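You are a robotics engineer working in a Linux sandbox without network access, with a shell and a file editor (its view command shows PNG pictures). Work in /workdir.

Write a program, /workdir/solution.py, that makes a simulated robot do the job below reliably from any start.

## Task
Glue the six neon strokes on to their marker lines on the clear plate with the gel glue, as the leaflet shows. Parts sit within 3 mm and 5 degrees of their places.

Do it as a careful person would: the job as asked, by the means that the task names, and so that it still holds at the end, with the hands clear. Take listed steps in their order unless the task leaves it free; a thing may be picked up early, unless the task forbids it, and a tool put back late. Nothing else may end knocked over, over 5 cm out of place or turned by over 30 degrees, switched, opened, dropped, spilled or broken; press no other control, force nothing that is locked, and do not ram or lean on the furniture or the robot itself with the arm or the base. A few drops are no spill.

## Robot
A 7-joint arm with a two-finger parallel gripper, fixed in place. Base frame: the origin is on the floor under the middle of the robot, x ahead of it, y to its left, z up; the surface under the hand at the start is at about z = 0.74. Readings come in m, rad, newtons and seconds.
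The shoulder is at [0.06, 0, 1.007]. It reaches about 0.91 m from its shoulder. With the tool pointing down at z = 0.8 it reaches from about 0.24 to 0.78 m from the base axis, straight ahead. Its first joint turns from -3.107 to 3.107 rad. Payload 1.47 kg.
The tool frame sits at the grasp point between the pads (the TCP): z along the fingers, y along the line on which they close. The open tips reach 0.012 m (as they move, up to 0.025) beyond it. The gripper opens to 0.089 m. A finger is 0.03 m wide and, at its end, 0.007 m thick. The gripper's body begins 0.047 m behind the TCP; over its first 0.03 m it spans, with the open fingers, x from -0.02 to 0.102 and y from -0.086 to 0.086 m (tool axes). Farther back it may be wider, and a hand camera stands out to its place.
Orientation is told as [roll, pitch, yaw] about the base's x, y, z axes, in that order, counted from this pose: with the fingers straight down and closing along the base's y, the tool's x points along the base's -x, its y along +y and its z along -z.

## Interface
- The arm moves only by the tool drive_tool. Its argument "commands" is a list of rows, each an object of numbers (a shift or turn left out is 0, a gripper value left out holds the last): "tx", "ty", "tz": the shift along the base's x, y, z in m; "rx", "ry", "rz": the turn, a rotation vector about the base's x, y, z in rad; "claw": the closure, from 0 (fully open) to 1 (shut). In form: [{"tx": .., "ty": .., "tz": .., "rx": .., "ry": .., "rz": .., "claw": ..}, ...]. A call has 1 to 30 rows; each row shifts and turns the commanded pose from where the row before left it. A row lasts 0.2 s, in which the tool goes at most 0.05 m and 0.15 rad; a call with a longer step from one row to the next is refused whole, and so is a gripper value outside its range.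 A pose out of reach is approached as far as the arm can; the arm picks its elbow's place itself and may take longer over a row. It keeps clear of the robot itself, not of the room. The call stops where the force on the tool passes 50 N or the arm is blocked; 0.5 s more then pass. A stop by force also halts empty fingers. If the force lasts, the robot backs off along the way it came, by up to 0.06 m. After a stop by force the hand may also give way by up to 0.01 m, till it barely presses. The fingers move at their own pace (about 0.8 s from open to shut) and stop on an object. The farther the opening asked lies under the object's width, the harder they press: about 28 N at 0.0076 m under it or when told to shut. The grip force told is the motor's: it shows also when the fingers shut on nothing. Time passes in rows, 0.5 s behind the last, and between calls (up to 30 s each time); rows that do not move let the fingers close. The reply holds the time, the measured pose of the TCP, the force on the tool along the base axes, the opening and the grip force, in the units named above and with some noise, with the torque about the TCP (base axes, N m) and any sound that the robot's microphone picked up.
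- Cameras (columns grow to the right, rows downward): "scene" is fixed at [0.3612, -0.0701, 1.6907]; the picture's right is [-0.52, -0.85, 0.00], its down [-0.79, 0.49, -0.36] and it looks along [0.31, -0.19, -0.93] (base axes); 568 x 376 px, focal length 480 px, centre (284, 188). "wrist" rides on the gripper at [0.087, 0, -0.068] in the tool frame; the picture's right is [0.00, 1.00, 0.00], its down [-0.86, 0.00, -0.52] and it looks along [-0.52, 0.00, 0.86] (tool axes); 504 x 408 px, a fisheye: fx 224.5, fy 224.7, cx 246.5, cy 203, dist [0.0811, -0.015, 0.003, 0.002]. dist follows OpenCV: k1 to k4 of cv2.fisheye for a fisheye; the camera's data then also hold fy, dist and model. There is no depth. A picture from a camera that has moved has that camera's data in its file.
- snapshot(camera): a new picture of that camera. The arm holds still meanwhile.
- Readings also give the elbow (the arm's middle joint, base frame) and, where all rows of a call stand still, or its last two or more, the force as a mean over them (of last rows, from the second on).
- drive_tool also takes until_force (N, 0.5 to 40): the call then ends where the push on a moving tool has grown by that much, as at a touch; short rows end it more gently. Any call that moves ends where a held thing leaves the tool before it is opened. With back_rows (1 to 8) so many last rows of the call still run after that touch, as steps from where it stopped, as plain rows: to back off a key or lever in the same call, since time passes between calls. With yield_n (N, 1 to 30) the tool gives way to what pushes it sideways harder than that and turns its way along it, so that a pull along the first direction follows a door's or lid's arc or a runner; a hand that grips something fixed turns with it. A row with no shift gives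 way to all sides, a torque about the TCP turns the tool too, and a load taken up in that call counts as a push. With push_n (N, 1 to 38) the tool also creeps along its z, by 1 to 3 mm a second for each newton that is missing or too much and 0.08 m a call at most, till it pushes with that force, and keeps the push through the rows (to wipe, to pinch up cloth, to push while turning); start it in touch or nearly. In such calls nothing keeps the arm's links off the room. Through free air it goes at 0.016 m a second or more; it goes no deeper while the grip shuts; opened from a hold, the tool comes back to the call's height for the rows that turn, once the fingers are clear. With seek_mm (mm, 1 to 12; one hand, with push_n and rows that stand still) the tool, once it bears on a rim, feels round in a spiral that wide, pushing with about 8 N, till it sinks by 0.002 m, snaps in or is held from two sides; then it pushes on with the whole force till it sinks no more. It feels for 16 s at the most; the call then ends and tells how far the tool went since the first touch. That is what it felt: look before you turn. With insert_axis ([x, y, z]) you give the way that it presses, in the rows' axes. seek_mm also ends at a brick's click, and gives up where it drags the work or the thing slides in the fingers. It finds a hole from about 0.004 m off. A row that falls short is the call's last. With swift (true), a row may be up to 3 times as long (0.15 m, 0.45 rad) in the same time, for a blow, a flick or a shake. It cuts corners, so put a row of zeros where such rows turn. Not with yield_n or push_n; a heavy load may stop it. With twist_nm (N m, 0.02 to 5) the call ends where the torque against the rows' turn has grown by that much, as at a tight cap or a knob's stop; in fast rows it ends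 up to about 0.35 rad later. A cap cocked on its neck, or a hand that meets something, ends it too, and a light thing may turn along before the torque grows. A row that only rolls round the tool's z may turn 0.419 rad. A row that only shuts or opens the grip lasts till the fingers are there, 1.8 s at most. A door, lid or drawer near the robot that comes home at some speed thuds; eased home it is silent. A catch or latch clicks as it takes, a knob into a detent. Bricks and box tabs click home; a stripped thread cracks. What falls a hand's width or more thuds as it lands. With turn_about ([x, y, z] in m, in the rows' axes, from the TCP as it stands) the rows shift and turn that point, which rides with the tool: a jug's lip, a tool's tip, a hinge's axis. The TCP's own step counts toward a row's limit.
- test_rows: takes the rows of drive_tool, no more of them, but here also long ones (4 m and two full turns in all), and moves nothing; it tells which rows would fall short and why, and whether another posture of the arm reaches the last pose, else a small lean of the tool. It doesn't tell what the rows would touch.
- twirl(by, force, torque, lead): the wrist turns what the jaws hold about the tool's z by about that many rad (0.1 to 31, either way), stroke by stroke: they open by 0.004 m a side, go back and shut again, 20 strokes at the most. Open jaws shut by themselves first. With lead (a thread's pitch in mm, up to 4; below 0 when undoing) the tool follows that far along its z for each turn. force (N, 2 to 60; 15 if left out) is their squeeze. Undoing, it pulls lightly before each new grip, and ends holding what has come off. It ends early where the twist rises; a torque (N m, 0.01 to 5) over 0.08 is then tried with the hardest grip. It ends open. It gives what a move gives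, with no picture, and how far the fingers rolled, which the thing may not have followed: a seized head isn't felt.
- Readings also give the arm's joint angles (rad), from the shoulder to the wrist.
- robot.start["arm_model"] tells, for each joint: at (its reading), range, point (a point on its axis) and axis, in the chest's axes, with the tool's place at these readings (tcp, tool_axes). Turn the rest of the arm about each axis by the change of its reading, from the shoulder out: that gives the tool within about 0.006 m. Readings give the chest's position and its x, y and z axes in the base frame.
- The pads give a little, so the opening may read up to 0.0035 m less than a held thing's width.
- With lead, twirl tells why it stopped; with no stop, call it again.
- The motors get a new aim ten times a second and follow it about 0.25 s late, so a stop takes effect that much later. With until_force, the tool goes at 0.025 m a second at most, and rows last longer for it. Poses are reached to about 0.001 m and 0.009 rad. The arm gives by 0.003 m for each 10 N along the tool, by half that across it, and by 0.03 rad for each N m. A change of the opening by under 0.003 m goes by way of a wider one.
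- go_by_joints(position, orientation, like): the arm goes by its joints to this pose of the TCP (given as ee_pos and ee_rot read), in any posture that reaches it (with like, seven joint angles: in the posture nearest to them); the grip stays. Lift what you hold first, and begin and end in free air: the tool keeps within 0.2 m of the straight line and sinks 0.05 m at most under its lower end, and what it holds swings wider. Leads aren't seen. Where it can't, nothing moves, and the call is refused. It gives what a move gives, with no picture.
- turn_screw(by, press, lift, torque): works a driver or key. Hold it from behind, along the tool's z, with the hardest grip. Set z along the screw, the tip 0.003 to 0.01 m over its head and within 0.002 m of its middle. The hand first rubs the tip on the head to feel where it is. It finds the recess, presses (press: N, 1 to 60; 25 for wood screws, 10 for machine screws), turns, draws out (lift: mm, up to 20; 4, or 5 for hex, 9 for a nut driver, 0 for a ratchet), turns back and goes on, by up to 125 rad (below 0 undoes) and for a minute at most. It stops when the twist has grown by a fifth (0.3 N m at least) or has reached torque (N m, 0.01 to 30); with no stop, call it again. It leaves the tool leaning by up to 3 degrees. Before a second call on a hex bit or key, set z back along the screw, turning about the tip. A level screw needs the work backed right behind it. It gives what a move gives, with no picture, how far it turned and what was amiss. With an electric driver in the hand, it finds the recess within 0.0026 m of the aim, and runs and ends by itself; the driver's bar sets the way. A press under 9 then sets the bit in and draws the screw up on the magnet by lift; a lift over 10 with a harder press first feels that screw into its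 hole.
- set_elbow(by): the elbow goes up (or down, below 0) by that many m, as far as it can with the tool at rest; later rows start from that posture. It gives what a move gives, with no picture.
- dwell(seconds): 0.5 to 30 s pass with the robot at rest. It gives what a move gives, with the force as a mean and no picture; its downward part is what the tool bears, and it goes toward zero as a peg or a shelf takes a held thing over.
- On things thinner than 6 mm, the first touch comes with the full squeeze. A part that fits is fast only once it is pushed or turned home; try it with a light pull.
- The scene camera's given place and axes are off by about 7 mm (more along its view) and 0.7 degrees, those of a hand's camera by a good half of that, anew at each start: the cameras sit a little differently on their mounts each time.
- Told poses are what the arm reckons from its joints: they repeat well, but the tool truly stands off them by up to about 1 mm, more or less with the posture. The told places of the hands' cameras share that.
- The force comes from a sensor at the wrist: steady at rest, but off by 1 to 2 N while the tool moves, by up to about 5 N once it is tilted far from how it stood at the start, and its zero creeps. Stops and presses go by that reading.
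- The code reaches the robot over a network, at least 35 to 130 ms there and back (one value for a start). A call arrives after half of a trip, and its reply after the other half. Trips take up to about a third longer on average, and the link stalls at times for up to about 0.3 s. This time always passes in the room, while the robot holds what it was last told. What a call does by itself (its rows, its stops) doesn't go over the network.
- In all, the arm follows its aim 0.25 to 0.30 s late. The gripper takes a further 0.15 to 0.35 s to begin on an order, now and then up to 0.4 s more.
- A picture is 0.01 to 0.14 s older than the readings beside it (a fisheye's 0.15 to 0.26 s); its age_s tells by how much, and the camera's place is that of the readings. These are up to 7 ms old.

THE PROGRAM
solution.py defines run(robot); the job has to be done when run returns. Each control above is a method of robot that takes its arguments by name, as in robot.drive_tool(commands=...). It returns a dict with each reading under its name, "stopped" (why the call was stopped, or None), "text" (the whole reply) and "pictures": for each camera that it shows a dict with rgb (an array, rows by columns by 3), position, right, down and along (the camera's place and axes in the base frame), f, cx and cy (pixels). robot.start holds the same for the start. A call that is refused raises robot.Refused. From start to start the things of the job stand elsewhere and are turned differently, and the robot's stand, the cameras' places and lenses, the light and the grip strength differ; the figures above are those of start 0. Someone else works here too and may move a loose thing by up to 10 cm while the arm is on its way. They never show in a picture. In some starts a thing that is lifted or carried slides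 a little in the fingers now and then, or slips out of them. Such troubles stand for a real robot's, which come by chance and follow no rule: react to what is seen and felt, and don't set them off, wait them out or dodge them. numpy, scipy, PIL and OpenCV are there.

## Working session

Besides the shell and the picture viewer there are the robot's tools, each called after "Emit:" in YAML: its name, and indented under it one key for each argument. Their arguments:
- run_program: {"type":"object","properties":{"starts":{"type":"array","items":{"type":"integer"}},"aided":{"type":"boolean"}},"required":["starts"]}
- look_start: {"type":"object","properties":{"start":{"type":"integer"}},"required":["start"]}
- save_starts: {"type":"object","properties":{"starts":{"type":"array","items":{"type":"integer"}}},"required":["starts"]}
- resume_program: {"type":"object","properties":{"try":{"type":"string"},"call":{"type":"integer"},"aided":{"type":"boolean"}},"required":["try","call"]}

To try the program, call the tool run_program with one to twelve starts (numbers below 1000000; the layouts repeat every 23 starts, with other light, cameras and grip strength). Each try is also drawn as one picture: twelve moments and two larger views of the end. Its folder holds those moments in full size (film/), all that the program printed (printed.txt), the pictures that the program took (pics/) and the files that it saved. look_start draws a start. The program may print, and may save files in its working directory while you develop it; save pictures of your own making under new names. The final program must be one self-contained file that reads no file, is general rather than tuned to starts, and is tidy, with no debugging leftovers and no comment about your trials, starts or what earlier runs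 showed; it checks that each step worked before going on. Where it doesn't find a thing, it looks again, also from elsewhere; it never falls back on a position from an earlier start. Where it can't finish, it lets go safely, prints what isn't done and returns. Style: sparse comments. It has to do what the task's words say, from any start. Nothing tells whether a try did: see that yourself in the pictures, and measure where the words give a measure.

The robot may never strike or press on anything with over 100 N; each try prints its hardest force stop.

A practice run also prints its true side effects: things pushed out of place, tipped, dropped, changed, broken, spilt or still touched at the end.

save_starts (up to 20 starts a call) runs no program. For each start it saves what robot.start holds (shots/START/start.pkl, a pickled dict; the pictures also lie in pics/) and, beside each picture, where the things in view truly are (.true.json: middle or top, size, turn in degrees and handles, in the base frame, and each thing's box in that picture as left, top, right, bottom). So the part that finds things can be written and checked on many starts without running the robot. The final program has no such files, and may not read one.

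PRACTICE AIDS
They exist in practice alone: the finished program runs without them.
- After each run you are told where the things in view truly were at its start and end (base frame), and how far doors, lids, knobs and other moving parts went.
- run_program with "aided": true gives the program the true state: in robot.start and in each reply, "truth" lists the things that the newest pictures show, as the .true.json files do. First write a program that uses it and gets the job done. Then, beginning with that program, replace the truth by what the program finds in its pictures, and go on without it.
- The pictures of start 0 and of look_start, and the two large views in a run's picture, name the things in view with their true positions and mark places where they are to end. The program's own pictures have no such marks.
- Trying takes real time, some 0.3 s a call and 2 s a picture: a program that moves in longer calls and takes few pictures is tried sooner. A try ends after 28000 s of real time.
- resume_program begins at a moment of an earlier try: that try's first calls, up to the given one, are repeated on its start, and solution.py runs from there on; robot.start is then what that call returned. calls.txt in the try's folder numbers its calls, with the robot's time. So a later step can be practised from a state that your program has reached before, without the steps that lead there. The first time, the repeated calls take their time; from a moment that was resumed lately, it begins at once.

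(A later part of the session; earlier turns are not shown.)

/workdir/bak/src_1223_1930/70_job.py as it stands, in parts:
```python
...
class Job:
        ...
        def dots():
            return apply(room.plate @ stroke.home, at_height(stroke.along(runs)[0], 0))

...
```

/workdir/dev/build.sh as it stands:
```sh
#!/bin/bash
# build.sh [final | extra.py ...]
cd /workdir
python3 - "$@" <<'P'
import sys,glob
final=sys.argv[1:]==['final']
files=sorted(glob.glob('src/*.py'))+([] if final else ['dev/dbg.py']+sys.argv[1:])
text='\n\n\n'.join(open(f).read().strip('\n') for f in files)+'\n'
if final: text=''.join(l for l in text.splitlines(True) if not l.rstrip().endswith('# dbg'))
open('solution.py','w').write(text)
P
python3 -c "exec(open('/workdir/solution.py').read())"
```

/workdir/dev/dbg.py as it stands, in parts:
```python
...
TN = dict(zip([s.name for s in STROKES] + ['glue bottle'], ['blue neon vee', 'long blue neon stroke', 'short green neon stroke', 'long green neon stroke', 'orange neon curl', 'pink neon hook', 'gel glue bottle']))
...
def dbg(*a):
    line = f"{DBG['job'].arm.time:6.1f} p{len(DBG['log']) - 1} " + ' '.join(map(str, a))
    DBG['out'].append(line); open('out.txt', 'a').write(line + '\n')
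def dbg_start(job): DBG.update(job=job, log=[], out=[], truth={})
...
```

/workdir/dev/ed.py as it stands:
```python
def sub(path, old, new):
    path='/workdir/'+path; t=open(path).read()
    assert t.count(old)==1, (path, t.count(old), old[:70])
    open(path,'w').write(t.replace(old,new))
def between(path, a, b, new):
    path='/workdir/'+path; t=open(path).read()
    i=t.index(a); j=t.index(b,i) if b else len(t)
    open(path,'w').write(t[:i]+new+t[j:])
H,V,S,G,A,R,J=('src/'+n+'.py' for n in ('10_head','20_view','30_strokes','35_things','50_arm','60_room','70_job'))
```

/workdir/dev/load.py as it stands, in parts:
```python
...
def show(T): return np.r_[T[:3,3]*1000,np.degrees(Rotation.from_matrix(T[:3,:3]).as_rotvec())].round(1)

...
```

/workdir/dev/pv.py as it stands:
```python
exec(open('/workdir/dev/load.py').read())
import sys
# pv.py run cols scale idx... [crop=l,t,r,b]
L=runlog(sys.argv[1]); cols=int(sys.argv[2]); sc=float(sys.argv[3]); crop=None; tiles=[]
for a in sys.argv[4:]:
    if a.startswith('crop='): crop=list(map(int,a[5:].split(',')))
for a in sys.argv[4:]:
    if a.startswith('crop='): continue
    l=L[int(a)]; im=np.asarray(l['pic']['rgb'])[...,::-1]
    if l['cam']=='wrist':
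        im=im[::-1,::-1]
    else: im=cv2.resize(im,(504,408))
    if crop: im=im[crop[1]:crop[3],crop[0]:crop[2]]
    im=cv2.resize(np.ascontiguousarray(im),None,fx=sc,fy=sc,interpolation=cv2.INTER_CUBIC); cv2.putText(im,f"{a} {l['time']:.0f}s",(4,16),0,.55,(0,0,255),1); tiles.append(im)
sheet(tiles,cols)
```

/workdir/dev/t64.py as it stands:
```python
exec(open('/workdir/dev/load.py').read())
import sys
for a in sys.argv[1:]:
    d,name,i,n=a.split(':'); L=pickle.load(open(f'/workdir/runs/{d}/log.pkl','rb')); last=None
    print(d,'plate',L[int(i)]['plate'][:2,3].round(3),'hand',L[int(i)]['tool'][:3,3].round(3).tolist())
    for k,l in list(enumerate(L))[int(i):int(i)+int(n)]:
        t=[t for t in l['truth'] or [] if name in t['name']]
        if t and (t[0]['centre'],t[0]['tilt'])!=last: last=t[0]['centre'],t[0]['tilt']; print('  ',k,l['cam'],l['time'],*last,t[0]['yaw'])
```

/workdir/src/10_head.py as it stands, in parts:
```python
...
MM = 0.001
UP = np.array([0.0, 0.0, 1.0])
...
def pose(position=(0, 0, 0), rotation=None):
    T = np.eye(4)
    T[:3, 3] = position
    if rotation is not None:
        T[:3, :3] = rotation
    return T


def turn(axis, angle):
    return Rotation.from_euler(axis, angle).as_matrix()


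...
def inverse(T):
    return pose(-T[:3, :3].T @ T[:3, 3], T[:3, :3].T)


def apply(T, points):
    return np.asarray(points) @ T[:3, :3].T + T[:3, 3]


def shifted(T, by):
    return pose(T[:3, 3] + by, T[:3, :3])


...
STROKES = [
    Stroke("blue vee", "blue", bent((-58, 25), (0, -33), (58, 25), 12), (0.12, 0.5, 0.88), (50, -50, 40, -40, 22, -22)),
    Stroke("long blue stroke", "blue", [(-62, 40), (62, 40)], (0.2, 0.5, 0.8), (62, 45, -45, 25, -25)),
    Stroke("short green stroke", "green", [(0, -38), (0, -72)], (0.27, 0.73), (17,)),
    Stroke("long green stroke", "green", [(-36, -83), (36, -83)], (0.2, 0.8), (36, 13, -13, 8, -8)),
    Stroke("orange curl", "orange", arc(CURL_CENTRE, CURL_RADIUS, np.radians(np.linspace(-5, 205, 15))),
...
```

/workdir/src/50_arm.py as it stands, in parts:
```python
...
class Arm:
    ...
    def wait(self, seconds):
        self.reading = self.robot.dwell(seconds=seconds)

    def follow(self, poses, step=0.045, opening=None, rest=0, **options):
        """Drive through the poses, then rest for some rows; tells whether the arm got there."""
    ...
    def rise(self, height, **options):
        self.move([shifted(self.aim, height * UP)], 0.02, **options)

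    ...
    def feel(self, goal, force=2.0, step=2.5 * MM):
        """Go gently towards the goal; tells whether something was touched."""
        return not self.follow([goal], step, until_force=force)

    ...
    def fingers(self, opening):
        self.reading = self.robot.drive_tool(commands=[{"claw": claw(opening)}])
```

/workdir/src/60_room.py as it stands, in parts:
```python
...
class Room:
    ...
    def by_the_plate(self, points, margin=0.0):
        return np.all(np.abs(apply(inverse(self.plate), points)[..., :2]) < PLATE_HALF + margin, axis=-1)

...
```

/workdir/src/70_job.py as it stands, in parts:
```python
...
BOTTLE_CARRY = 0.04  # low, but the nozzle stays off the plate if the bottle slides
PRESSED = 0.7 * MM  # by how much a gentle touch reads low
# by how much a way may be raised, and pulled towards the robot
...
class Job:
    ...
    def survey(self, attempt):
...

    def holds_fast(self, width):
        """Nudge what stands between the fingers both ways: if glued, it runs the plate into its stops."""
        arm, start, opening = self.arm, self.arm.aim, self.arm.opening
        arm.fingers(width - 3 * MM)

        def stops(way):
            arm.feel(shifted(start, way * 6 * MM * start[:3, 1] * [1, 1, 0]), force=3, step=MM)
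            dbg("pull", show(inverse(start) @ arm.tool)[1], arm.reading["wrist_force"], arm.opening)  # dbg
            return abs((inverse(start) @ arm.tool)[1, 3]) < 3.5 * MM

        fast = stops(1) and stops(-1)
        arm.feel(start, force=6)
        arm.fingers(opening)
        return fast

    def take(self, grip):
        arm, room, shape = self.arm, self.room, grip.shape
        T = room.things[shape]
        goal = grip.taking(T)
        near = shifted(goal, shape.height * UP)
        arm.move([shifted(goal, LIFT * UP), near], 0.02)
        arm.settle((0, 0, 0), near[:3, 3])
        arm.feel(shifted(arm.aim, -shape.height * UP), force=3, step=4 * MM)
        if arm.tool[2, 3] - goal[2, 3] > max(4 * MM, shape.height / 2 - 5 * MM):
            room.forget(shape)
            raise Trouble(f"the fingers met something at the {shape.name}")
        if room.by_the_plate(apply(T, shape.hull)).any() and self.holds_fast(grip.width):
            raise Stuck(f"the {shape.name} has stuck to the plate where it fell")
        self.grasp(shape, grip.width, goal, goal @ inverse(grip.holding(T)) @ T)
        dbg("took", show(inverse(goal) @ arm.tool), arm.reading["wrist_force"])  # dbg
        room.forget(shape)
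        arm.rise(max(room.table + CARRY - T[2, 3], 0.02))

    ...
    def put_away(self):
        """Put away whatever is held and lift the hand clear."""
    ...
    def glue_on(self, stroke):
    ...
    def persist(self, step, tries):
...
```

Emit:
run_program:
  starts: [134,135,136,137,138,139,140,141,142,143,144,145]
  aided: true

```text
start 134: the program ran to its end; ended at 617 s after 400 calls; force stops 0; side effects: none; picture: runs/045_start134/film.png
truly, at the start (base frame, m): blue neon vee middle [0.596, 0.108, 0.748], turned 22.0 degrees; long blue neon stroke middle [0.311, -0.08, 0.748], turned 101.0 degrees; short green neon stroke middle [0.561, -0.32, 0.748], turned 170.0 degrees; long green neon stroke middle [0.335, -0.286, 0.748], turned -49.0 degrees; orange neon curl middle [0.754, 0.116, 0.748], turned 170.0 degrees; pink neon hook middle [0.732, -0.111, 0.748], turned -95.0 degrees; marked clear plate middle [0.57, -0.13, 0.745], turned -90.0 degrees; gel glue bottle middle [0.685, -0.325, 0.8], turned -90.0 degrees
truly, at the end (base frame, m): blue neon vee middle [0.569, -0.13, 0.755], turned -90.0 degrees; long blue neon stroke middle [0.61, -0.131, 0.755], turned 90.0 degrees; short green neon stroke middle [0.516, -0.13, 0.755], turned -90.0 degrees; long green neon stroke middle [0.487, -0.13, 0.756], turned -90.0 degrees; orange neon curl middle [0.631, -0.072, 0.755], turned -90.0 degrees; pink neon hook middle [0.638, -0.168, 0.755], turned -91.0 degrees; marked clear plate middle [0.571, -0.13, 0.745], turned -90.0 degrees; gel glue bottle middle [0.685, -0.324, 0.8], turned -90.0 degrees; cocktail sign leaflet middle [0.871, -0.163, 0.873], turned -90.0 degrees

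start 135: the program ran to its end; ended at 985 s after 678 calls; force stops 0; side effects: none; picture: runs/045_start135/film.png
truly, at the start (base frame, m): blue neon vee middle [0.631, 0.021, 0.748], turned 83.0 degrees; long blue neon stroke middle [0.724, 0.056, 0.748], turned -70.0 degrees; short green neon stroke middle [0.327, -0.438, 0.748], turned -1.0 degrees; long green neon stroke middle [0.609, -0.393, 0.748], turned -167.0 degrees; orange neon curl middle [0.534, -0.045, 0.748], turned -122.0 degrees; pink neon hook middle [0.529, -0.497, 0.748], turned 159.0 degrees
truly, at the end (base frame, m): blue neon vee middle [0.567, -0.23, 0.755], turned -90.0 degrees; long blue neon stroke middle [0.61, -0.231, 0.756], turned 89.0 degrees; short green neon stroke middle [0.515, -0.23, 0.755], turned 90.0 degrees; long green neon stroke middle [0.487, -0.23, 0.755], turned -90.0 degrees; orange neon curl middle [0.63, -0.171, 0.756], turned -90.0 degrees; pink neon hook middle [0.638, -0.267, 0.755], turned -90.0 degrees; marked clear plate middle [0.57, -0.23, 0.745], turned -90.0 degrees; gel glue bottle middle [0.686, -0.426, 0.8], turned 172.0 degrees; cocktail sign leaflet middle [0.869, -0.23, 0.873], turned -90.0 degrees
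the arm did not get there (stopped in row 11: the held thing left the tool; the commanded pose is now the measured one); trying again
the arm did not get there (stopped in row 8: the held thing left the tool; the commanded pose is now the measured one); trying again

start 136: the program ran to its end; ended at 1026 s after 747 calls; force stops 0; side effects: none; picture: runs/045_start136/film.png
truly, at the start (base frame, m): blue neon vee middle [0.579, 0.237, 0.748], turned -96.0 degrees; long blue neon stroke middle [0.45, 0.166, 0.748], turned 26.0 degrees; short green neon stroke middle [0.432, 0.041, 0.748], turned 39.0 degrees; long green neon stroke middle [0.569, -0.314, 0.748], turned -55.0 degrees; orange neon curl middle [0.782, 0.261, 0.748], turned 119.0 degrees; pink neon hook middle [0.476, -0.317, 0.748], turned 6.0 degrees; new module middle [0.52, 0.425, 0.749], turned -84.0 degrees
truly, at the end (base frame, m): blue neon vee middle [0.568, -0.03, 0.755], turned -90.0 degrees; long blue neon stroke middle [0.609, -0.031, 0.755], turned -90.0 degrees; short green neon stroke middle [0.513, -0.029, 0.755], turned 90.0 degrees; long green neon stroke middle [0.487, -0.03, 0.755], turned -90.0 degrees; orange neon curl middle [0.621, 0.068, 0.758], turned -79.0 degrees; pink neon hook middle [0.476, -0.317, 0.748], turned 6.0 degrees; marked clear plate middle [0.57, -0.029, 0.745], turned -90.0 degrees; cocktail sign leaflet middle [0.841, -0.086, 0.873], turned -90.0 degrees; gel glue bottle middle [0.686, -0.225, 0.8], turned 152.0 degrees; scrap tray middle [0.645, 0.385, 0.752], turned -90.0 degrees; new module middle [0.52, 0.425, 0.749], turned -84.0 degrees
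the arm did not get there (stopped in row 2: the held thing left the tool; the commanded pose is now the measured one); trying again
the arm did not get there (stopped in row 7: the held thing left the tool; the commanded pose is now the measured one); trying again
the arm did not get there (stopped in row 12: the held thing left the tool; the commanded pose is now the measured one); trying again
the fingers did not close on the short green stroke; trying again
the arm did not get there (stopped in row 7: the held thing left the tool; the commanded pose is now the measured one); trying again
stopped: the orange curl has stuck to the plate where it fell
not done: the orange curl is not glued on its line
not done: the pink hook is not glued on its line

start 137: the program ran to its end; ended at 1377 s after 945 calls; force stops 0; side effects: none; picture: runs/045_start137/film.png
truly, at the start (base frame, m): blue neon vee middle [0.579, 0.155, 0.748], turned 165.0 degrees; long blue neon stroke middle [0.413, 0.058, 0.748], turned -26.0 degrees; short green neon stroke middle [0.516, -0.355, 0.748], turned 13.0 degrees; long green neon stroke middle [0.417, -0.296, 0.748], turned -159.0 degrees; orange neon curl middle [0.592, 0.05, 0.748], turned -37.0 degrees; pink neon hook middle [0.595, -0.357, 0.748], turned -111.0 degrees; new module middle [0.52, 0.325, 0.749], turned -84.0 degrees; scrap tray middle [0.645, 0.285, 0.752], turned -90.0 degrees; marked clear plate middle [0.57, -0.13, 0.745], turned -90.0 degrees
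truly, at the end (base frame, m): blue neon vee middle [0.569, -0.13, 0.755], turned -90.0 degrees; long blue neon stroke middle [0.61, -0.13, 0.755], turned -90.0 degrees; short green neon stroke middle [0.516, -0.131, 0.755], turned 90.0 degrees; long green neon stroke middle [0.488, -0.131, 0.755], turned -90.0 degrees; orange neon curl middle [0.631, -0.073, 0.755], turned -91.0 degrees; pink neon hook middle [0.639, -0.168, 0.755], turned -90.0 degrees; marked clear plate middle [0.571, -0.13, 0.745], turned -90.0 degrees; gel glue bottle middle [0.686, -0.326, 0.8], turned 0.0 degrees; cocktail sign leaflet middle [0.838, -0.045, 0.873], turned -97.0 degrees
the arm did not get there (stopped in row 13: the held thing left the tool; the commanded pose is now the measured one); trying again
the arm did not get there (stopped in row 26: the held thing left the tool; the commanded pose is now the measured one); trying again
the glue bottle slipped out of the fingers; trying again
the arm did not get there (stopped in row 2: the held thing left the tool; the commanded pose is now the measured one); trying again
the arm did not get there (stopped in row 7: the held thing left the tool; the commanded pose is now the measured one); trying again
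the glue bottle slipped out of the fingers; trying again

start 138: the program ran to its end; ended at 1333 s after 938 calls; force stops 0; side effects: none; picture: runs/045_start138/film.png
truly, at the start (base frame, m): blue neon vee middle [0.751, -0.003, 0.748], turned -22.0 degrees; long blue neon stroke middle [0.555, -0.016, 0.748], turned 54.0 degrees; short green neon stroke middle [0.632, -0.115, 0.748], turned 154.0 degrees; long green neon stroke middle [0.517, -0.435, 0.748], turned 108.0 degrees; orange neon curl middle [0.709, -0.112, 0.748], turned -132.0 degrees; pink neon hook middle [0.55, -0.613, 0.748], turned 150.0 degrees; marked clear plate middle [0.62, -0.28, 0.745], turned -90.0 degrees
truly, at the end (base frame, m): blue neon vee middle [0.617, -0.28, 0.755], turned -90.0 degrees; long blue neon stroke middle [0.659, -0.281, 0.755], turned 90.0 degrees; short green neon stroke middle [0.563, -0.28, 0.755], turned 90.0 degrees; long green neon stroke middle [0.537, -0.281, 0.756], turned 90.0 degrees; orange neon curl middle [0.68, -0.222, 0.755], turned -90.0 degrees; pink neon hook middle [0.687, -0.316, 0.755], turned -90.0 degrees; marked clear plate middle [0.62, -0.28, 0.745], turned -90.0 degrees; gel glue bottle middle [0.736, -0.475, 0.8], turned -79.0 degrees
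the glue bottle slipped out of the fingers; trying again
the arm did not get there (stopped in row 2: the held thing left the tool; the commanded pose is now the measured one); trying again
the glue dots do not show on the line; trying again
the glue dots do not show on the line; trying again
the glue dots do not show on the line; trying again
the glue bottle is not in its holder; trying again
the glue dots do not show on the line; trying again
the glue bottle slipped out of the fingers; trying again

start 139: the program ran to its end; ended at 684 s after 427 calls; force stops 0; side effects: none; picture: runs/045_start139/film.png
truly, at the start (base frame, m): blue neon vee middle [0.734, 0.098, 0.748], turned 23.0 degrees; long blue neon stroke middle [0.884, -0.039, 0.748], turned -104.0 degrees; short green neon stroke middle [0.557, -0.001, 0.748], turned 132.0 degrees; long green neon stroke middle [0.54, -0.266, 0.748], turned 64.0 degrees; orange neon curl middle [0.706, 0.216, 0.748], turned -75.0 degrees; pink neon hook middle [0.707, -0.295, 0.748], turned -122.0 degrees; new module middle [0.67, 0.325, 0.749], turned -84.0 degrees
truly, at the end (base frame, m): blue neon vee middle [0.719, -0.13, 0.755], turned -90.0 degrees; long blue neon stroke middle [0.761, -0.129, 0.755], turned -90.0 degrees; short green neon stroke middle [0.665, -0.13, 0.756], turned 90.0 degrees; long green neon stroke middle [0.637, -0.129, 0.756], turned 90.0 degrees; orange neon curl middle [0.781, -0.071, 0.755], turned -90.0 degrees; pink neon hook middle [0.788, -0.167, 0.755], turned -90.0 degrees; marked clear plate middle [0.721, -0.129, 0.745], turned -90.0 degrees; gel glue bottle middle [0.834, -0.324, 0.8], turned -85.0 degrees

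start 140: the program ran to its end; ended at 656 s after 412 calls; force stops 0; side effects: none; picture: runs/045_start140/film.png
truly, at the start (base frame, m): blue neon vee middle [0.683, 0.091, 0.748], turned 148.0 degrees; long blue neon stroke middle [0.464, 0.025, 0.748], turned -80.0 degrees; short green neon stroke middle [0.464, -0.401, 0.748], turned -41.0 degrees; long green neon stroke middle [0.712, -0.224, 0.748], turned 76.0 degrees; orange neon curl middle [0.705, -0.02, 0.748], turned 92.0 degrees; pink neon hook middle [0.608, -0.428, 0.748], turned 27.0 degrees; new module middle [0.52, 0.275, 0.749], turned -84.0 degrees; scrap tray middle [0.645, 0.235, 0.752], turned -90.0 degrees; arrow sign board middle [0.57, 0.465, 0.763], turned -90.0 degrees
truly, at the end (base frame, m): blue neon vee middle [0.567, -0.18, 0.755], turned -90.0 degrees; long blue neon stroke middle [0.61, -0.18, 0.756], turned -90.0 degrees; short green neon stroke middle [0.514, -0.181, 0.755], turned -90.0 degrees; long green neon stroke middle [0.487, -0.181, 0.755], turned 90.0 degrees; orange neon curl middle [0.63, -0.122, 0.755], turned -89.0 degrees; pink neon hook middle [0.638, -0.218, 0.755], turned -89.0 degrees; marked clear plate middle [0.57, -0.18, 0.745], turned -90.0 degrees; gel glue bottle middle [0.685, -0.375, 0.8], turned -90.0 degrees; cocktail sign leaflet middle [0.86, -0.205, 0.873], turned -88.0 degrees

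start 141: the program ran to its end; ended at 690 s after 461 calls; force stops 0; side effects: none; picture: runs/045_start141/film.png
truly, at the start (base frame, m): blue neon vee middle [0.534, 0.034, 0.748], turned -55.0 degrees; long blue neon stroke middle [0.374, -0.029, 0.748], turned 79.0 degrees; short green neon stroke middle [0.544, -0.068, 0.748], turned -152.0 degrees; long green neon stroke middle [0.633, -0.464, 0.748], turned -75.0 degrees; orange neon curl middle [0.684, 0.013, 0.748], turned -63.0 degrees; pink neon hook middle [0.553, -0.497, 0.748], turned -34.0 degrees; new module middle [0.52, 0.225, 0.749], turned -84.0 degrees; arrow sign board middle [0.57, 0.415, 0.763], turned -90.0 degrees; scrap tray middle [0.645, 0.185, 0.752], turned -90.0 degrees
truly, at the end (base frame, m): blue neon vee middle [0.568, -0.23, 0.755], turned -90.0 degrees; long blue neon stroke middle [0.611, -0.228, 0.755], turned 90.0 degrees; short green neon stroke middle [0.516, -0.23, 0.756], turned -90.0 degrees; long green neon stroke middle [0.487, -0.23, 0.755], turned 90.0 degrees; orange neon curl middle [0.63, -0.171, 0.756], turned -90.0 degrees; pink neon hook middle [0.639, -0.266, 0.755], turned -90.0 degrees; marked clear plate middle [0.57, -0.229, 0.745], turned -90.0 degrees; gel glue bottle middle [0.685, -0.425, 0.8], turned -91.0 degrees; cocktail sign leaflet middle [0.839, -0.258, 0.873], turned -88.0 degrees
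the nozzle did not touch the plate; trying again

start 142: the program ran to its end; ended at 724 s after 491 calls; force stops 0; side effects: none; picture: runs/045_start142/film.png
truly, at the start (base frame, m): blue neon vee middle [0.64, 0.157, 0.748], turned -96.0 degrees; long blue neon stroke middle [0.408, 0.112, 0.748], turned -98.0 degrees; short green neon stroke middle [0.431, -0.224, 0.748], turned 68.0 degrees; long green neon stroke middle [0.405, -0.057, 0.748], turned 64.0 degrees; orange neon curl middle [0.723, 0.171, 0.748], turned -25.0 degrees; pink neon hook middle [0.736, -0.055, 0.748], turned 91.0 degrees; marked clear plate middle [0.57, -0.08, 0.745], turned -90.0 degrees; new module middle [0.52, 0.375, 0.749], turned -84.0 degrees
truly, at the end (base frame, m): blue neon vee middle [0.569, -0.08, 0.756], turned -90.0 degrees; long blue neon stroke middle [0.612, -0.08, 0.755], turned -90.0 degrees; short green neon stroke middle [0.516, -0.08, 0.755], turned 90.0 degrees; long green neon stroke middle [0.488, -0.08, 0.755], turned 90.0 degrees; orange neon curl middle [0.63, -0.022, 0.756], turned -90.0 degrees; pink neon hook middle [0.639, -0.118, 0.756], turned -90.0 degrees; marked clear plate middle [0.571, -0.08, 0.745], turned -90.0 degrees; gel glue bottle middle [0.685, -0.274, 0.8], turned -88.0 degrees; cocktail sign leaflet middle [0.869, -0.08, 0.873], turned -90.0 degrees
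the fingers did not close on the blue vee; trying again

start 143: the program ran to its end; ended at 609 s after 410 calls; force stops 0; side effects: none; picture: runs/045_start143/film.png
truly, at the start (base frame, m): blue neon vee middle [0.626, 0.016, 0.748], turned 84.0 degrees; long blue neon stroke middle [0.37, -0.082, 0.748], turned -3.0 degrees; short green neon stroke middle [0.425, -0.178, 0.748], turned -116.0 degrees; long green neon stroke middle [0.708, -0.503, 0.748], turned -8.0 degrees; orange neon curl middle [0.701, 0.046, 0.748], turned -98.0 degrees; pink neon hook middle [0.416, -0.393, 0.748], turned 85.0 degrees; gel glue bottle middle [0.735, -0.375, 0.8], turned -90.0 degrees; marked clear plate middle [0.62, -0.18, 0.745], turned -90.0 degrees
truly, at the end (base frame, m): blue neon vee middle [0.618, -0.18, 0.755], turned -90.0 degrees; long blue neon stroke middle [0.66, -0.18, 0.755], turned -90.0 degrees; short green neon stroke middle [0.565, -0.18, 0.755], turned -91.0 degrees; long green neon stroke middle [0.538, -0.18, 0.755], turned 90.0 degrees; orange neon curl middle [0.681, -0.122, 0.755], turned -90.0 degrees; pink neon hook middle [0.688, -0.217, 0.755], turned -90.0 degrees; marked clear plate middle [0.621, -0.18, 0.745], turned -90.0 degrees; gel glue bottle middle [0.734, -0.374, 0.8], turned -91.0 degrees

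start 144: the program ran to its end; ended at 763 s after 517 calls; force stops 0; side effects: none; picture: runs/045_start144/film.png
truly, at the start (base frame, m): blue neon vee middle [0.601, 0.115, 0.748], turned 159.0 degrees; long blue neon stroke middle [0.341, 0.055, 0.748], turned 152.0 degrees; short green neon stroke middle [0.405, -0.174, 0.748], turned 122.0 degrees; long green neon stroke middle [0.69, -0.403, 0.748], turned -24.0 degrees; orange neon curl middle [0.404, 0.194, 0.748], turned -62.0 degrees; pink neon hook middle [0.421, -0.258, 0.748], turned -96.0 degrees; new module middle [0.52, 0.375, 0.749], turned -84.0 degrees; scrap tray middle [0.645, 0.335, 0.752], turned -90.0 degrees; arrow sign board middle [0.57, 0.565, 0.763], turned -90.0 degrees
truly, at the end (base frame, m): blue neon vee middle [0.568, -0.08, 0.756], turned -90.0 degrees; long blue neon stroke middle [0.61, -0.08, 0.755], turned 90.0 degrees; short green neon stroke middle [0.516, -0.081, 0.755], turned 90.0 degrees; long green neon stroke middle [0.487, -0.079, 0.755], turned -90.0 degrees; orange neon curl middle [0.63, -0.022, 0.755], turned -91.0 degrees; pink neon hook middle [0.639, -0.119, 0.756], turned -90.0 degrees; marked clear plate middle [0.57, -0.08, 0.745], turned -90.0 degrees; gel glue bottle middle [0.686, -0.275, 0.8], turned -100.0 degrees; cocktail sign leaflet middle [0.843, -0.07, 0.873], turned -96.0 degrees
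the arm did not get there (stopped in row 11: the held thing left the tool; the commanded pose is now the measured one); trying again

start 145: the program ran to its end; ended at 1144 s after 809 calls; force stops 0; side effects: none; picture: runs/045_start145/film.png
truly, at the start (base frame, m): blue neon vee middle [0.645, 0.041, 0.748], turned 128.0 degrees; long blue neon stroke middle [0.46, -0.025, 0.748], turned 33.0 degrees; short green neon stroke middle [0.576, -0.073, 0.748], turned -49.0 degrees; long green neon stroke middle [0.512, -0.513, 0.748], turned -102.0 degrees; orange neon curl middle [0.416, 0.061, 0.748], turned -95.0 degrees; pink neon hook middle [0.387, -0.198, 0.748], turned 9.0 degrees; marked clear plate middle [0.57, -0.23, 0.745], turned -90.0 degrees; gel glue bottle middle [0.685, -0.425, 0.8], turned -90.0 degrees; cocktail sign leaflet middle [0.844, -0.164, 0.873], turned -88.0 degrees; new module middle [0.52, 0.225, 0.749], turned -84.0 degrees; scrap tray middle [0.645, 0.185, 0.752], turned -90.0 degrees
truly, at the end (base frame, m): blue neon vee middle [0.57, -0.229, 0.755], turned -91.0 degrees; long blue neon stroke middle [0.61, -0.231, 0.755], turned 89.0 degrees; short green neon stroke middle [0.516, -0.23, 0.755], turned -89.0 degrees; long green neon stroke middle [0.487, -0.229, 0.755], turned 90.0 degrees; orange neon curl middle [0.63, -0.172, 0.755], turned -89.0 degrees; pink neon hook middle [0.64, -0.265, 0.755], turned -90.0 degrees; marked clear plate middle [0.57, -0.229, 0.745], turned -90.0 degrees; gel glue bottle middle [0.684, -0.425, 0.8], turned -8.0 degrees; cocktail sign leaflet middle [0.844, -0.164, 0.873], turned -88.0 degrees
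the marker lines do not show clearly; trying again
the glue bottle is not to be seen; trying again
the arm did not get there (stopped in row 11: the held thing left the tool; the commanded pose is now the measured one); trying again
the glue bottle is not in its holder; trying again
the arm did not get there (stopped in row 9: the held thing left the tool; the commanded pose is now the measured one); trying again
```

```bash
cd /workdir; grep -v "route\|facing\| dot \| hold " runs/045_start136/out.txt | tail -16 | cut -c1-170; python3 dev/t64.py "045_start136:curl:100:60" | cut -c1-200; ls runs/045_start136/pics | tail -2
```

```text
 936.1 p148 dots seen 2 of 2
 944.5 p150 returned [0.4 0.3 0.2] [0.5, 0.7, 1.3]
 947.1 p151 holder 0.83 [ 3.8 -1.9] err [-1.5 -0.4 -0.2] tilt 0
 951.7 p152 over orange curl 0.99 [-0.1  0.1  0.1] err [-0.9 -1.3 -0.7] -0 tilt 0 cost 0.25
 957.9 p152 took [ 0.5 -0.4 -0.8 -0.3 -0.2 -0. ] [-0.3, 0.3, 3.3]
 961.6 p152 TROUBLE the arm did not get there (stopped in row 7: the held thing left the tool; the commanded pose is now the measured one) | 3.491] chest position: [-0.00
 980.5 p159 made out orange curl 0.9 Tumbled [629.2  70.  757.8  65.9 -52.3 -68.6] 78
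 998.6 p163 made out orange curl 0.93 Tumbled [628.8  70.2 758.5  63.8 -52.6 -65.6] 77
 998.6 p163 twin 77 0 0.242 h 13.8
 998.6 p163 twin 102 0 0.436 h 15.0
 998.6 p163 seen Tumbled err [-0.2 -1.3 -0.7] tilt 77 / 77
1008.6 p163 turning 0.05 tilts [77.  6. 37. 37.] fall 0.0118
1014.9 p164 over orange curl 0.96 [-0.2 -0.1  0. ] err [-0.8 -1.2 -0.7] tilt 77 / 77 cost 0.0
1020.9 p164 pull 0.5 [0.7, 1.2, 0.5] 0.0497
1022.7 p164 pull -0.5 [0.3, 0.1, 1.1] 0.0497
1024.9 p164 TROUBLE the orange curl has stuck to the plate where it fell |  0.316] elbow: [0.2301, 0.103, 1.2281] joints allow a turn about the tool's z of: [5.411, -5.06
045_start136 plate [ 0.57 -0.03] hand [0.662, -0.225, 0.89]
   100 wrist 617.9 [0.782, 0.261, 0.748] 0 119.0
   143 wrist 903.0 [0.659, 0.159, 0.779] 3 -60.0
   144 wrist 913.0 [0.66, 0.159, 0.748] 0 -60.0
   153 wrist 961.6 [0.621, 0.068, 0.758] 77 -79.0
797_scene.json
797_scene.png
```

```bash
cd /workdir; tail -12 runs/045_start136/calls.txt | cut -c1-150; python3 dev/pv.py 045_start136 3 0.8 160 162 164
```

```text
736 1014.9 s drive_tool
737 1014.9 s snapshot
738 1016.4 s drive_tool
739 1017.8 s drive_tool
740 1019.5 s drive_tool
741 1020.9 s drive_tool
742 1022.7 s drive_tool
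743 1023.5 s drive_tool
744 1024.9 s drive_tool
745 1024.9 s snapshot
746 1025.0 s snapshot
747 1026.2 s drive_tool
```

View /tmp/a.png

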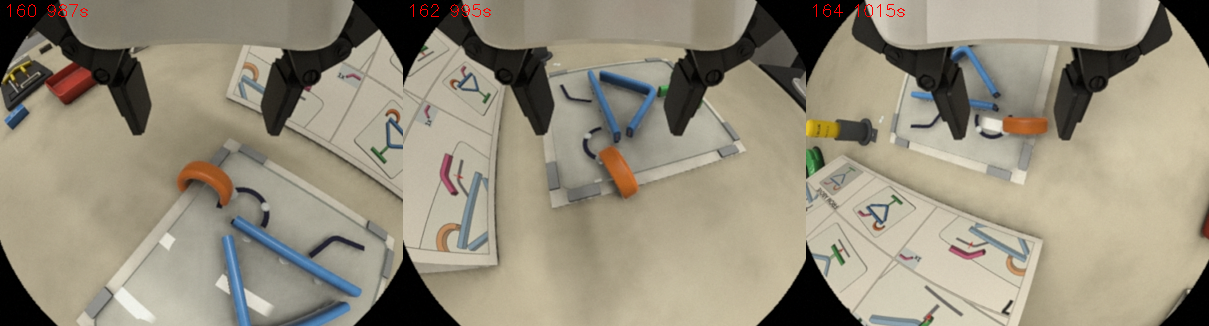

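```bash
cd /workdir; cat > dev/exp_snap.py <<'E'
def run(robot):
    def st(tag):
        t = {t['name']: t for t in robot.snapshot(camera='wrist').get('truth') or []}
        c, p = t.get('orange neon curl'), t.get('marked clear plate')
        print(tag, np.round(arm.reading['ee_pos'], 4), arm.reading['wrist_force'], arm.reading['torque'], c and (c['centre'], c['tilt'], c['yaw']), p and (p['centre'], p['tilt'], p['yaw']), (arm.reading['stopped'] or '')[:50], arm.reading.get('sound', ''))
    robot.start['pictures'] = {**robot.start.get('pictures', {}), **robot.snapshot(camera='wrist')['pictures']}
    arm = Arm(robot); st('start')
    arm.fingers(0.0); st('shut')
    for k in range(4):
        arm.feel(shifted(arm.aim, 2 * MM * UP), force=6, step=MM); st('up')
E
dev/build.sh dev/exp_snap.py
```

```text
(no output)
```

Emit:
resume_program:
  try: "045_start136"
  call: 744
  aided: true

```text
start 136: the program ran to its end; ended at 983 s after 12 calls; force stops 2, the hardest at 71 N; side effects: none; picture: runs/046_start136/film.png
truly, at the start (base frame, m): blue neon vee middle [0.579, 0.237, 0.748], turned -96.0 degrees; long blue neon stroke middle [0.45, 0.166, 0.748], turned 26.0 degrees; short green neon stroke middle [0.432, 0.041, 0.748], turned 39.0 degrees; long green neon stroke middle [0.569, -0.314, 0.748], turned -55.0 degrees; orange neon curl middle [0.782, 0.261, 0.748], turned 119.0 degrees; pink neon hook middle [0.476, -0.317, 0.748], turned 6.0 degrees; new module middle [0.52, 0.425, 0.749], turned -84.0 degrees
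truly, at the end (base frame, m): blue neon vee middle [0.568, -0.03, 0.755], turned -90.0 degrees; long blue neon stroke middle [0.466, 0.165, 0.744], turned 14.0 degrees; short green neon stroke middle [0.432, 0.041, 0.748], turned 39.0 degrees; long green neon stroke middle [0.569, -0.314, 0.748], turned -55.0 degrees; orange neon curl middle [0.782, 0.261, 0.748], turned 119.0 degrees; pink neon hook middle [0.476, -0.317, 0.748], turned 6.0 degrees; marked clear plate middle [0.57, -0.029, 0.745], turned -90.0 degrees; gel glue bottle middle [0.634, -0.115, 0.76], turned -174.0 degrees; cocktail sign leaflet middle [0.887, -0.089, 0.873], turned -95.0 degrees; scrap tray middle [0.645, 0.385, 0.752], turned -90.0 degrees; new module middle [0.52, 0.425, 0.749], turned -84.0 degrees
start [0.62 0.07 0.78] [0.2, 0.6, 0.2] [-0.07, 0.0, -0.05] ([0.782, 0.261, 0.748], 0, 119.0) ([0.57, -0.029, 0.745], 0, -90.0)  
shut [0.62 0.07 0.78] [0.0, 0.7, 0.5] [-0.08, 0.0, -0.06] ([0.782, 0.261, 0.748], 0, 119.0) ([0.57, -0.029, 0.745], 0, -90.0)  
up [0.62 0.07 0.78] [0.1, 0.6, 0.3] [-0.05, -0.01, -0.04] ([0.782, 0.261, 0.748], 0, 119.0) ([0.57, -0.029, 0.745], 0, -90.0)  
up [0.62 0.07 0.78] [0.0, 0.7, 0.1] [-0.07, -0.03, -0.05] ([0.782, 0.261, 0.748], 0, 119.0) ([0.57, -0.029, 0.745], 0, -90.0)  
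up [0.62 0.07 0.78] [-0.3, 0.7, 0.2] [-0.07, -0.07, -0.06] ([0.782, 0.261, 0.748], 0, 119.0) ([0.57, -0.029, 0.745], 0, -90.0)  
up [0.62 0.07 0.78] [0.2, 0.7, 0.1] [-0.08, -0.01, -0.05] ([0.782, 0.261, 0.748], 0, 119.0) ([0.57, -0.029, 0.745], 0, -90.0)
```

```bash
cd /workdir; cat > dev/exp_snap.py <<'E'
import traceback
def run(robot):
    job = Job(robot); dbg_start(job); job.survey(0); arm, room = job.arm, job.room
    s = STROKES[2]; s.dots = s.dots[:1]
    def st(tag):
        t = {t['name']: t for t in robot.snapshot(camera='wrist').get('truth') or []}
        c, p = t.get(TN[s.name]), t.get('marked clear plate')
        dbg('ST', tag, show(inverse(start) @ arm.tool), arm.reading['wrist_force'], arm.reading['torque'], c and (c['centre'], c['tilt'], c['yaw']), p and (p['centre'], p['tilt'], p['yaw']), (arm.reading['stopped'] or '')[8:30], arm.reading.get('sound', ''))
    try:
        job.persist(lambda _: job.glue_on(s), 3); arm.wait(20); start = arm.tool
        arm.fingers(0.0); st('shut')
        for f in (5, 10, 18):
            arm.feel(shifted(start, 12 * MM * start[:3, 1] * [1, 1, 0]), force=f, step=MM); st(f'side{f}'); arm.follow([start], 0.005)
        for a in (0.1, 0.2, 0.35):
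            arm.follow([pose(start[:3, 3], turn('z', a) @ start[:3, :3])], twist_nm=0.6); st(f'twist{a}')
        arm.follow([start]); 
        for k in range(3):
            arm.feel(shifted(arm.aim, 2 * MM * UP), force=6, step=MM); st('up')
        arm.follow([start], 0.003); arm.fingers(0.02); arm.rise(0.05); st('end')
    except Exception as e: dbg('ERROR', traceback.format_exc()[-700:])
E
dev/build.sh dev/exp_snap.py
```

```text
(no output)
```

Emit:
run_program:
  starts: [114]
  aided: true

```text
start 114: the program ran to its end; ended at 184 s after 113 calls; force stops 0; side effects: none; picture: runs/047_start114/film.png
truly, at the start (base frame, m): blue neon vee middle [0.579, 0.155, 0.748], turned 165.0 degrees; long blue neon stroke middle [0.413, 0.058, 0.748], turned -26.0 degrees; short green neon stroke middle [0.516, -0.355, 0.748], turned 13.0 degrees; long green neon stroke middle [0.417, -0.296, 0.748], turned -159.0 degrees; orange neon curl middle [0.592, 0.05, 0.748], turned -37.0 degrees; pink neon hook middle [0.595, -0.357, 0.748], turned -111.0 degrees; marked clear plate middle [0.57, -0.13, 0.745], turned -90.0 degrees
truly, at the end (base frame, m): blue neon vee middle [0.579, 0.155, 0.748], turned 165.0 degrees; long blue neon stroke middle [0.413, 0.058, 0.748], turned -26.0 degrees; short green neon stroke middle [0.515, -0.13, 0.755], turned 90.0 degrees; long green neon stroke middle [0.417, -0.296, 0.748], turned -159.0 degrees; orange neon curl middle [0.592, 0.05, 0.748], turned -37.0 degrees; pink neon hook middle [0.595, -0.357, 0.748], turned -111.0 degrees; marked clear plate middle [0.57, -0.13, 0.745], turned -90.0 degrees; gel glue bottle middle [0.686, -0.326, 0.8], turned -90.0 degrees; cocktail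 sign leaflet middle [0.838, -0.045, 0.873], turned -97.0 degrees; scrap tray middle [0.645, 0.285, 0.752], turned -90.0 degrees
```

```bash
cd /workdir; grep -E " ST |ERROR|TROUBLE" runs/047_start114/out.txt | cut -c8-215
```

```text
p20 ST shut [-0.   0.   0.1  0.   0.   0. ] [0.5, -0.3, 0.0] [0.01, 0.0, 0.0] ([0.514, -0.13, 0.755], 1, 90.0) ([0.57, -0.13, 0.745], 0, -90.0)  
p20 ST side5 [ 0.2  0.7 -0.3  0.1 -0.  -0. ] [0.3, 0.5, 0.0] [0.02, 0.09, 0.02] ([0.515, -0.13, 0.755], 1, 90.0) ([0.57, -0.13, 0.745], 0, -90.0) in row 5: the force on 
p20 ST side10 [-0.6 12.1 -0.2  0.   0.   0. ] [0.0, 0.0, 0.0] [-0.02, 0.02, 0.0] ([0.514, -0.141, 0.755], 1, 90.0) ([0.57, -0.13, 0.745], 0, -90.0)  
p20 ST side18 [-0.6 12.4 -0.1  0.   0.   0. ] [0.1, 0.2, 0.2] [-0.02, 0.01, 0.0] ([0.514, -0.142, 0.755], 1, 90.0) ([0.57, -0.13, 0.745], 0, -90.0)  
p20 ST twist0.1 [-0.3  0.3 -0.1  0.   0.1 -5.7] [0.0, 0.0, -0.1] [-0.01, 0.0, 0.0] ([0.514, -0.129, 0.755], 1, 96.0) ([0.57, -0.13, 0.745], 0, -90.0)  
p20 ST twist0.2 [ -0.   -0.1   0.1   0.1  -0.4 -11.7] [0.1, 0.1, -0.2] [-0.02, 0.01, 0.0] ([0.515, -0.129, 0.755], 0, 101.0) ([0.57, -0.13, 0.745], 0, -90.0)  
p20 ST twist0.35 [ -0.3   0.1   0.1   0.   -0.2 -20.3] [0.0, -0.1, 0.1] [0.01, 0.01, 0.0] ([0.514, -0.129, 0.755], 1, 110.0) ([0.57, -0.13, 0.745], 0, -90.0)  
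p20 ST up [-0.1  0.3 -2.3  0.1 -0.2 -0.2] [0.1, 0.1, -0.4] [-0.03, 0.01, -0.01] ([0.514, -0.13, 0.757], 0, 90.0) ([0.57, -0.13, 0.745], 0, -90.0)  
p20 ST up [-0.1  0.3 -4.   0.1 -0.2 -0.2] [0.0, 0.0, -0.2] [0.0, -0.01, 0.0] ([0.514, -0.13, 0.759], 0, 90.0) ([0.57, -0.13, 0.745], 0, -90.0)  
p20 ST up [ 0.   0.4 -6.   0.1 -0.2 -0.2] [-0.2, 0.0, 0.0] [-0.01, -0.03, 0.0] ([0.514, -0.13, 0.761], 0, 90.0) ([0.57, -0.13, 0.745], 0, -90.0)  
p20 ST end [ -0.1   0.  -49.5   0.   -0.2  -0.2] [0.2, 0.0, 0.0] [0.0, 0.03, 0.01] ([0.515, -0.13, 0.755], 0, 90.0) ([0.57, -0.13, 0.745], 0, -90.0)  
```

```bash
cd /workdir; cat > dev/exp_snap.py <<'E'
import traceback
def run(robot):
    job = Job(robot); dbg_start(job); job.survey(0); arm, room = job.arm, job.room
    STROKES[2].dots = STROKES[2].dots[:1]
    try:
        for k in (0, 2, 3, 4):
            s = STROKES[k]
            job.persist(lambda _: job.glue_on(s), 4); start = arm.aim; op = arm.opening; out = []
            arm.fingers(op - 8 * MM)
            for f in (3, 3, 3, 4, 5, 6, 8, 10, 13, 16, 20, 25, 30):
                arm.feel(shifted(start, 9 * MM * start[:3, 1] * [1, 1, 0]), force=f, step=MM)
                d = show(inverse(start) @ arm.tool)[1]; out.append(f'{f}:{d}'); arm.feel(start, force=10)
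                if d > 6.5: break
            dbg('ST', s.name, *out, arm.reading.get('sound', '')); arm.fingers(op)
    except Exception as e: dbg('ERROR', traceback.format_exc()[-700:])
    job.put_away()
E
dev/build.sh dev/exp_snap.py
```

```text
(no output)
```

Emit:
run_program:
  starts: [114,120]
  aided: true

```text
start 114: the program ran to its end; ended at 720 s after 491 calls; force stops 2, the hardest at 55 N; side effects: none; picture: runs/048_start114/film.png
truly, at the start (base frame, m): blue neon vee middle [0.579, 0.155, 0.748], turned 165.0 degrees; long blue neon stroke middle [0.413, 0.058, 0.748], turned -26.0 degrees; short green neon stroke middle [0.516, -0.355, 0.748], turned 13.0 degrees; long green neon stroke middle [0.417, -0.296, 0.748], turned -159.0 degrees; orange neon curl middle [0.592, 0.05, 0.748], turned -37.0 degrees; pink neon hook middle [0.595, -0.357, 0.748], turned -111.0 degrees; marked clear plate middle [0.57, -0.13, 0.745], turned -90.0 degrees
truly, at the end (base frame, m): blue neon vee middle [0.548, -0.103, 0.758], turned -106.0 degrees; long blue neon stroke middle [0.413, 0.058, 0.748], turned -26.0 degrees; short green neon stroke middle [0.504, -0.083, 0.754], turned 101.0 degrees; long green neon stroke middle [0.47, -0.081, 0.758], turned -106.0 degrees; orange neon curl middle [0.632, -0.076, 0.758], turned -89.0 degrees; pink neon hook middle [0.595, -0.357, 0.748], turned -111.0 degrees; marked clear plate middle [0.55, -0.104, 0.748], turned -107.0 degrees; cocktail sign leaflet middle [0.838, -0.045, 0.873], turned -97.0 degrees; gel glue bottle middle [0.685, -0.326, 0.8], turned -90.0 degrees; scrap tray middle [0.645, 0.285, 0.752], turned -90.0 degrees; new module middle [0.52, 0.325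, 0.749], turned -84.0 degrees
the fingers did not close on the short green stroke; trying again
the arm did not get there (stopped in row 4: the force on the tool passed its limit at 55 N (the readings are from after the stop); the commanded pose is now the measured one); trying again

start 120: the program ran to its end; ended at 594 s after 382 calls; force stops 0; side effects: none; picture: runs/048_start120/film.png
truly, at the start (base frame, m): blue neon vee middle [0.626, 0.016, 0.748], turned 84.0 degrees; long blue neon stroke middle [0.37, -0.082, 0.748], turned -3.0 degrees; short green neon stroke middle [0.425, -0.178, 0.748], turned -116.0 degrees; long green neon stroke middle [0.708, -0.503, 0.748], turned -8.0 degrees; orange neon curl middle [0.701, 0.046, 0.748], turned -98.0 degrees; pink neon hook middle [0.416, -0.393, 0.748], turned 85.0 degrees; new module middle [0.57, 0.275, 0.749], turned -84.0 degrees
truly, at the end (base frame, m): blue neon vee middle [0.618, -0.18, 0.756], turned -90.0 degrees; long blue neon stroke middle [0.37, -0.082, 0.748], turned -3.0 degrees; short green neon stroke middle [0.565, -0.18, 0.755], turned -90.0 degrees; long green neon stroke middle [0.538, -0.181, 0.755], turned 90.0 degrees; orange neon curl middle [0.68, -0.122, 0.755], turned -90.0 degrees; pink neon hook middle [0.416, -0.393, 0.748], turned 85.0 degrees; marked clear plate middle [0.621, -0.18, 0.745], turned -90.0 degrees; gel glue bottle middle [0.736, -0.374, 0.8], turned -91.0 degrees; cocktail sign leaflet middle [0.893, -0.289, 0.873], turned -95.0 degrees; scrap tray middle [0.695, 0.235, 0.752], turned -90.0 degrees; new module middle [0.57, 0.275, 0.749], turned -84.0 degrees
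```

```bash
cd /workdir; grep -hE " ST |ERROR|TROUBLE" runs/048_start114/out.txt runs/048_start120/out.txt | cut -c1-200
```

```text
 189.8 p20 ST blue vee 3:0.5 3:0.3 3:0.3 4:0.5 5:0.5 6:0.5 8:0.8 10:0.8 13:1.0 16:1.0 20:1.6 25:1.5 30:1.8 
 244.2 p29 TROUBLE the fingers did not close on the short green stroke | ] joints allow a turn about the tool's z of: [2.967, -4.189] chest position: [0.0003, -0.0, 1.0071] chest axes: [[1.0, 0.0, 0.0
 449.9 p56 ST short green stroke 3:-0.2 3:-0.2 3:-0.2 4:-0.2 5:-0.2 6:-0.2 8:-0.1 10:-0.0 13:9.4 
 577.3 p67 ST long green stroke 3:0.5 3:0.3 3:0.3 4:0.3 5:0.3 6:0.3 8:0.4 10:0.4 13:0.5 16:0.6 20:0.8 25:1.7 30:1.2 
 585.7 p67 TROUBLE the arm did not get there (stopped in row 4: the force on the tool passed its limit at 55 N (the readings are from after the stop); the commanded pose is now the measured one) | , 0
 717.5 p80 ST orange curl 3:0.9 3:1.1 3:0.5 4:0.7 5:1.3 6:4.8 8:4.1 10:3.5 13:4.4 16:4.5 20:4.6 25:4.6 30:4.6 
 187.5 p20 ST blue vee 3:1.2 3:1.3 3:1.4 4:1.1 5:1.2 6:1.3 8:1.5 10:1.4 13:1.4 16:2.1 20:2.2 25:2.3 30:1.9 
 316.2 p31 ST short green stroke 3:1.2 3:1.2 3:1.2 4:1.2 5:1.3 6:1.3 8:1.3 10:1.3 13:1.7 16:16.5 
 448.7 p42 ST long green stroke 3:1.2 3:1.0 3:0.5 4:0.8 5:0.9 6:0.9 8:1.1 10:1.0 13:1.1 16:1.2 20:1.3 25:1.7 30:1.6 
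 590.5 p53 ST orange curl 3:-0.2 3:-0.2 3:-0.2 4:-0.2 5:-0.1 6:-0.1 8:-0.2 10:0.0 13:0.2 16:0.1 20:0.1 25:0.4 30:-0.0 
```

```bash
cd /workdir; python3 - <<'E'
exec(open('/workdir/dev/ed.py').read())
sub(J,'    def holds_fast(self, width):\n','    def holds_fast(self, width, force=3.0):\n')
sub(J,'* [1, 1, 0]), force=3, step=MM)','* [1, 1, 0]), force, step=MM)')
sub(J,'''        if room.by_the_plate(apply(T, shape.hull)).any() and self.holds_fast(grip.width):
''','''        if (room.by_the_plate(apply(T, shape.hull)).any()
                and self.holds_fast(grip.width) and self.holds_fast(grip.width, SNAP_FORCE)):
''')
sub(J,'PRESSED = 0.7 * MM','SNAP_FORCE = 16.0  # frees what has fallen on to one dot of glue, and leaves the plate in its stops\nPRESSED = 0.7 * MM')
E
grep -n "dots seen 0\|dots seen 1 of 3\|TROUBLE" runs/045_start138/out.txt | cut -c1-100; echo; awk '/dots seen [01] of 3|dots seen 0 of 2/{for(i=NR-7;i<NR;i++)print a[i]; print; exit} {a[NR]=$0}' runs/045_start138/out.txt | cut -c1-170; echo; grep -B7 "TROUBLE" runs/045_start141/out.txt | cut -c1-170
```

```text
14:  82.9 p13 TROUBLE the glue bottle slipped out of the fingers | 1.957] elbow: [0.2132, -0.053, 1.
30: 176.9 p31 TROUBLE the arm did not get there (stopped in row 2: the held thing left the tool; the
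53: 285.0 p51 dots seen 1 of 3
60: 303.6 p54 TROUBLE the glue dots do not show on the line | -2.293] elbow: [0.255, -0.191, 1.1249]
101: 448.8 p72 dots seen 0 of 3
108: 471.1 p75 TROUBLE the glue dots do not show on the line | 2.442] elbow: [0.269, -0.1638, 1.1419
120: 509.9 p82 dots seen 0 of 3
127: 528.3 p85 TROUBLE the glue dots do not show on the line |  2.318] elbow: [0.2949, -0.128, 1.137
146: 583.9 p95 TROUBLE the glue bottle is not in its holder | -2.442] elbow: [0.2709, -0.16, 1.1431]
158: 647.0 p107 dots seen 1 of 3
165: 665.8 p110 TROUBLE the glue dots do not show on the line |  2.599] elbow: [0.252, -0.175, 1.152
204: 799.5 p127 TROUBLE the glue bottle slipped out of the fingers | .895] elbow: [0.1789, -0.0549, 

 267.6 p49 route 0 0 13
 270.9 p50 hold glue bottle 0.98 [-0.1 -0.3  1.9 -0.2  0.  -0. ] 0.026 old err [-0.3  0.4  0.2] tilt 0 new err [-0.5  0.3  2.1] tilt 0
 270.9 p50 plate 112 [-1.4  1.3 -0.3]
 275.1 p50 dot [ 0.3 -0.7  0.7] [0.2, 0.1, 0.3]
 280.0 p50 dot [0.1 1.  0.5] [0.5, 0.6, 0.6]
 283.4 p50 dot [-0.7  0.   0.4] [0.5, 0.1, 0.2]
 285.0 p51 hold glue bottle 0.77 [-0.  -0.1 -1.4  0.1 -0.  -0. ] 0.0256 old err [ 3.4 -2.7 -0. ] tilt 3 new err [ 3.3 -2.8 -1.4] tilt 3
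 285.0 p51 dots seen 1 of 3

 456.0 p57 holder 0.89 [ 0.5 -1. ] err [ 0.2 -1.1  0.6] tilt 0
 459.3 p57 gripped [-0.4 -0.1 -0.4  0.1 -0.5  0.3] [-0.7, -1.0, -1.0]
 460.7 p58 hold glue bottle 0.95 [-0.  -0.1  0.7 -0.   0.  -0. ] 0.026 old err [-0.1 -0.8 -0.4] tilt 0 new err [-0.1 -0.8  0.3] tilt 0
 462.6 p58 route 0 0 13
 465.9 p59 hold glue bottle 0.92 [-0.   0.2  0.6  0.2 -0.   0. ] 0.026 old err [ 0.3 -0.7 -0.6] tilt 0 new err [ 0.3 -0.7  0. ] tilt 0
 465.9 p59 plate 36 [-0.4  0.2 -0.2]
 468.2 p59 dot [ 0.6 -0.4 10.6] [-0.2, -0.8, -1.8]
 473.1 p59 TROUBLE the nozzle did not touch the plate |  -2.274] elbow: [0.206, -0.076, 1.2549] joints allow a turn about the tool's z of: [6.283, -0.873] chest position:
```

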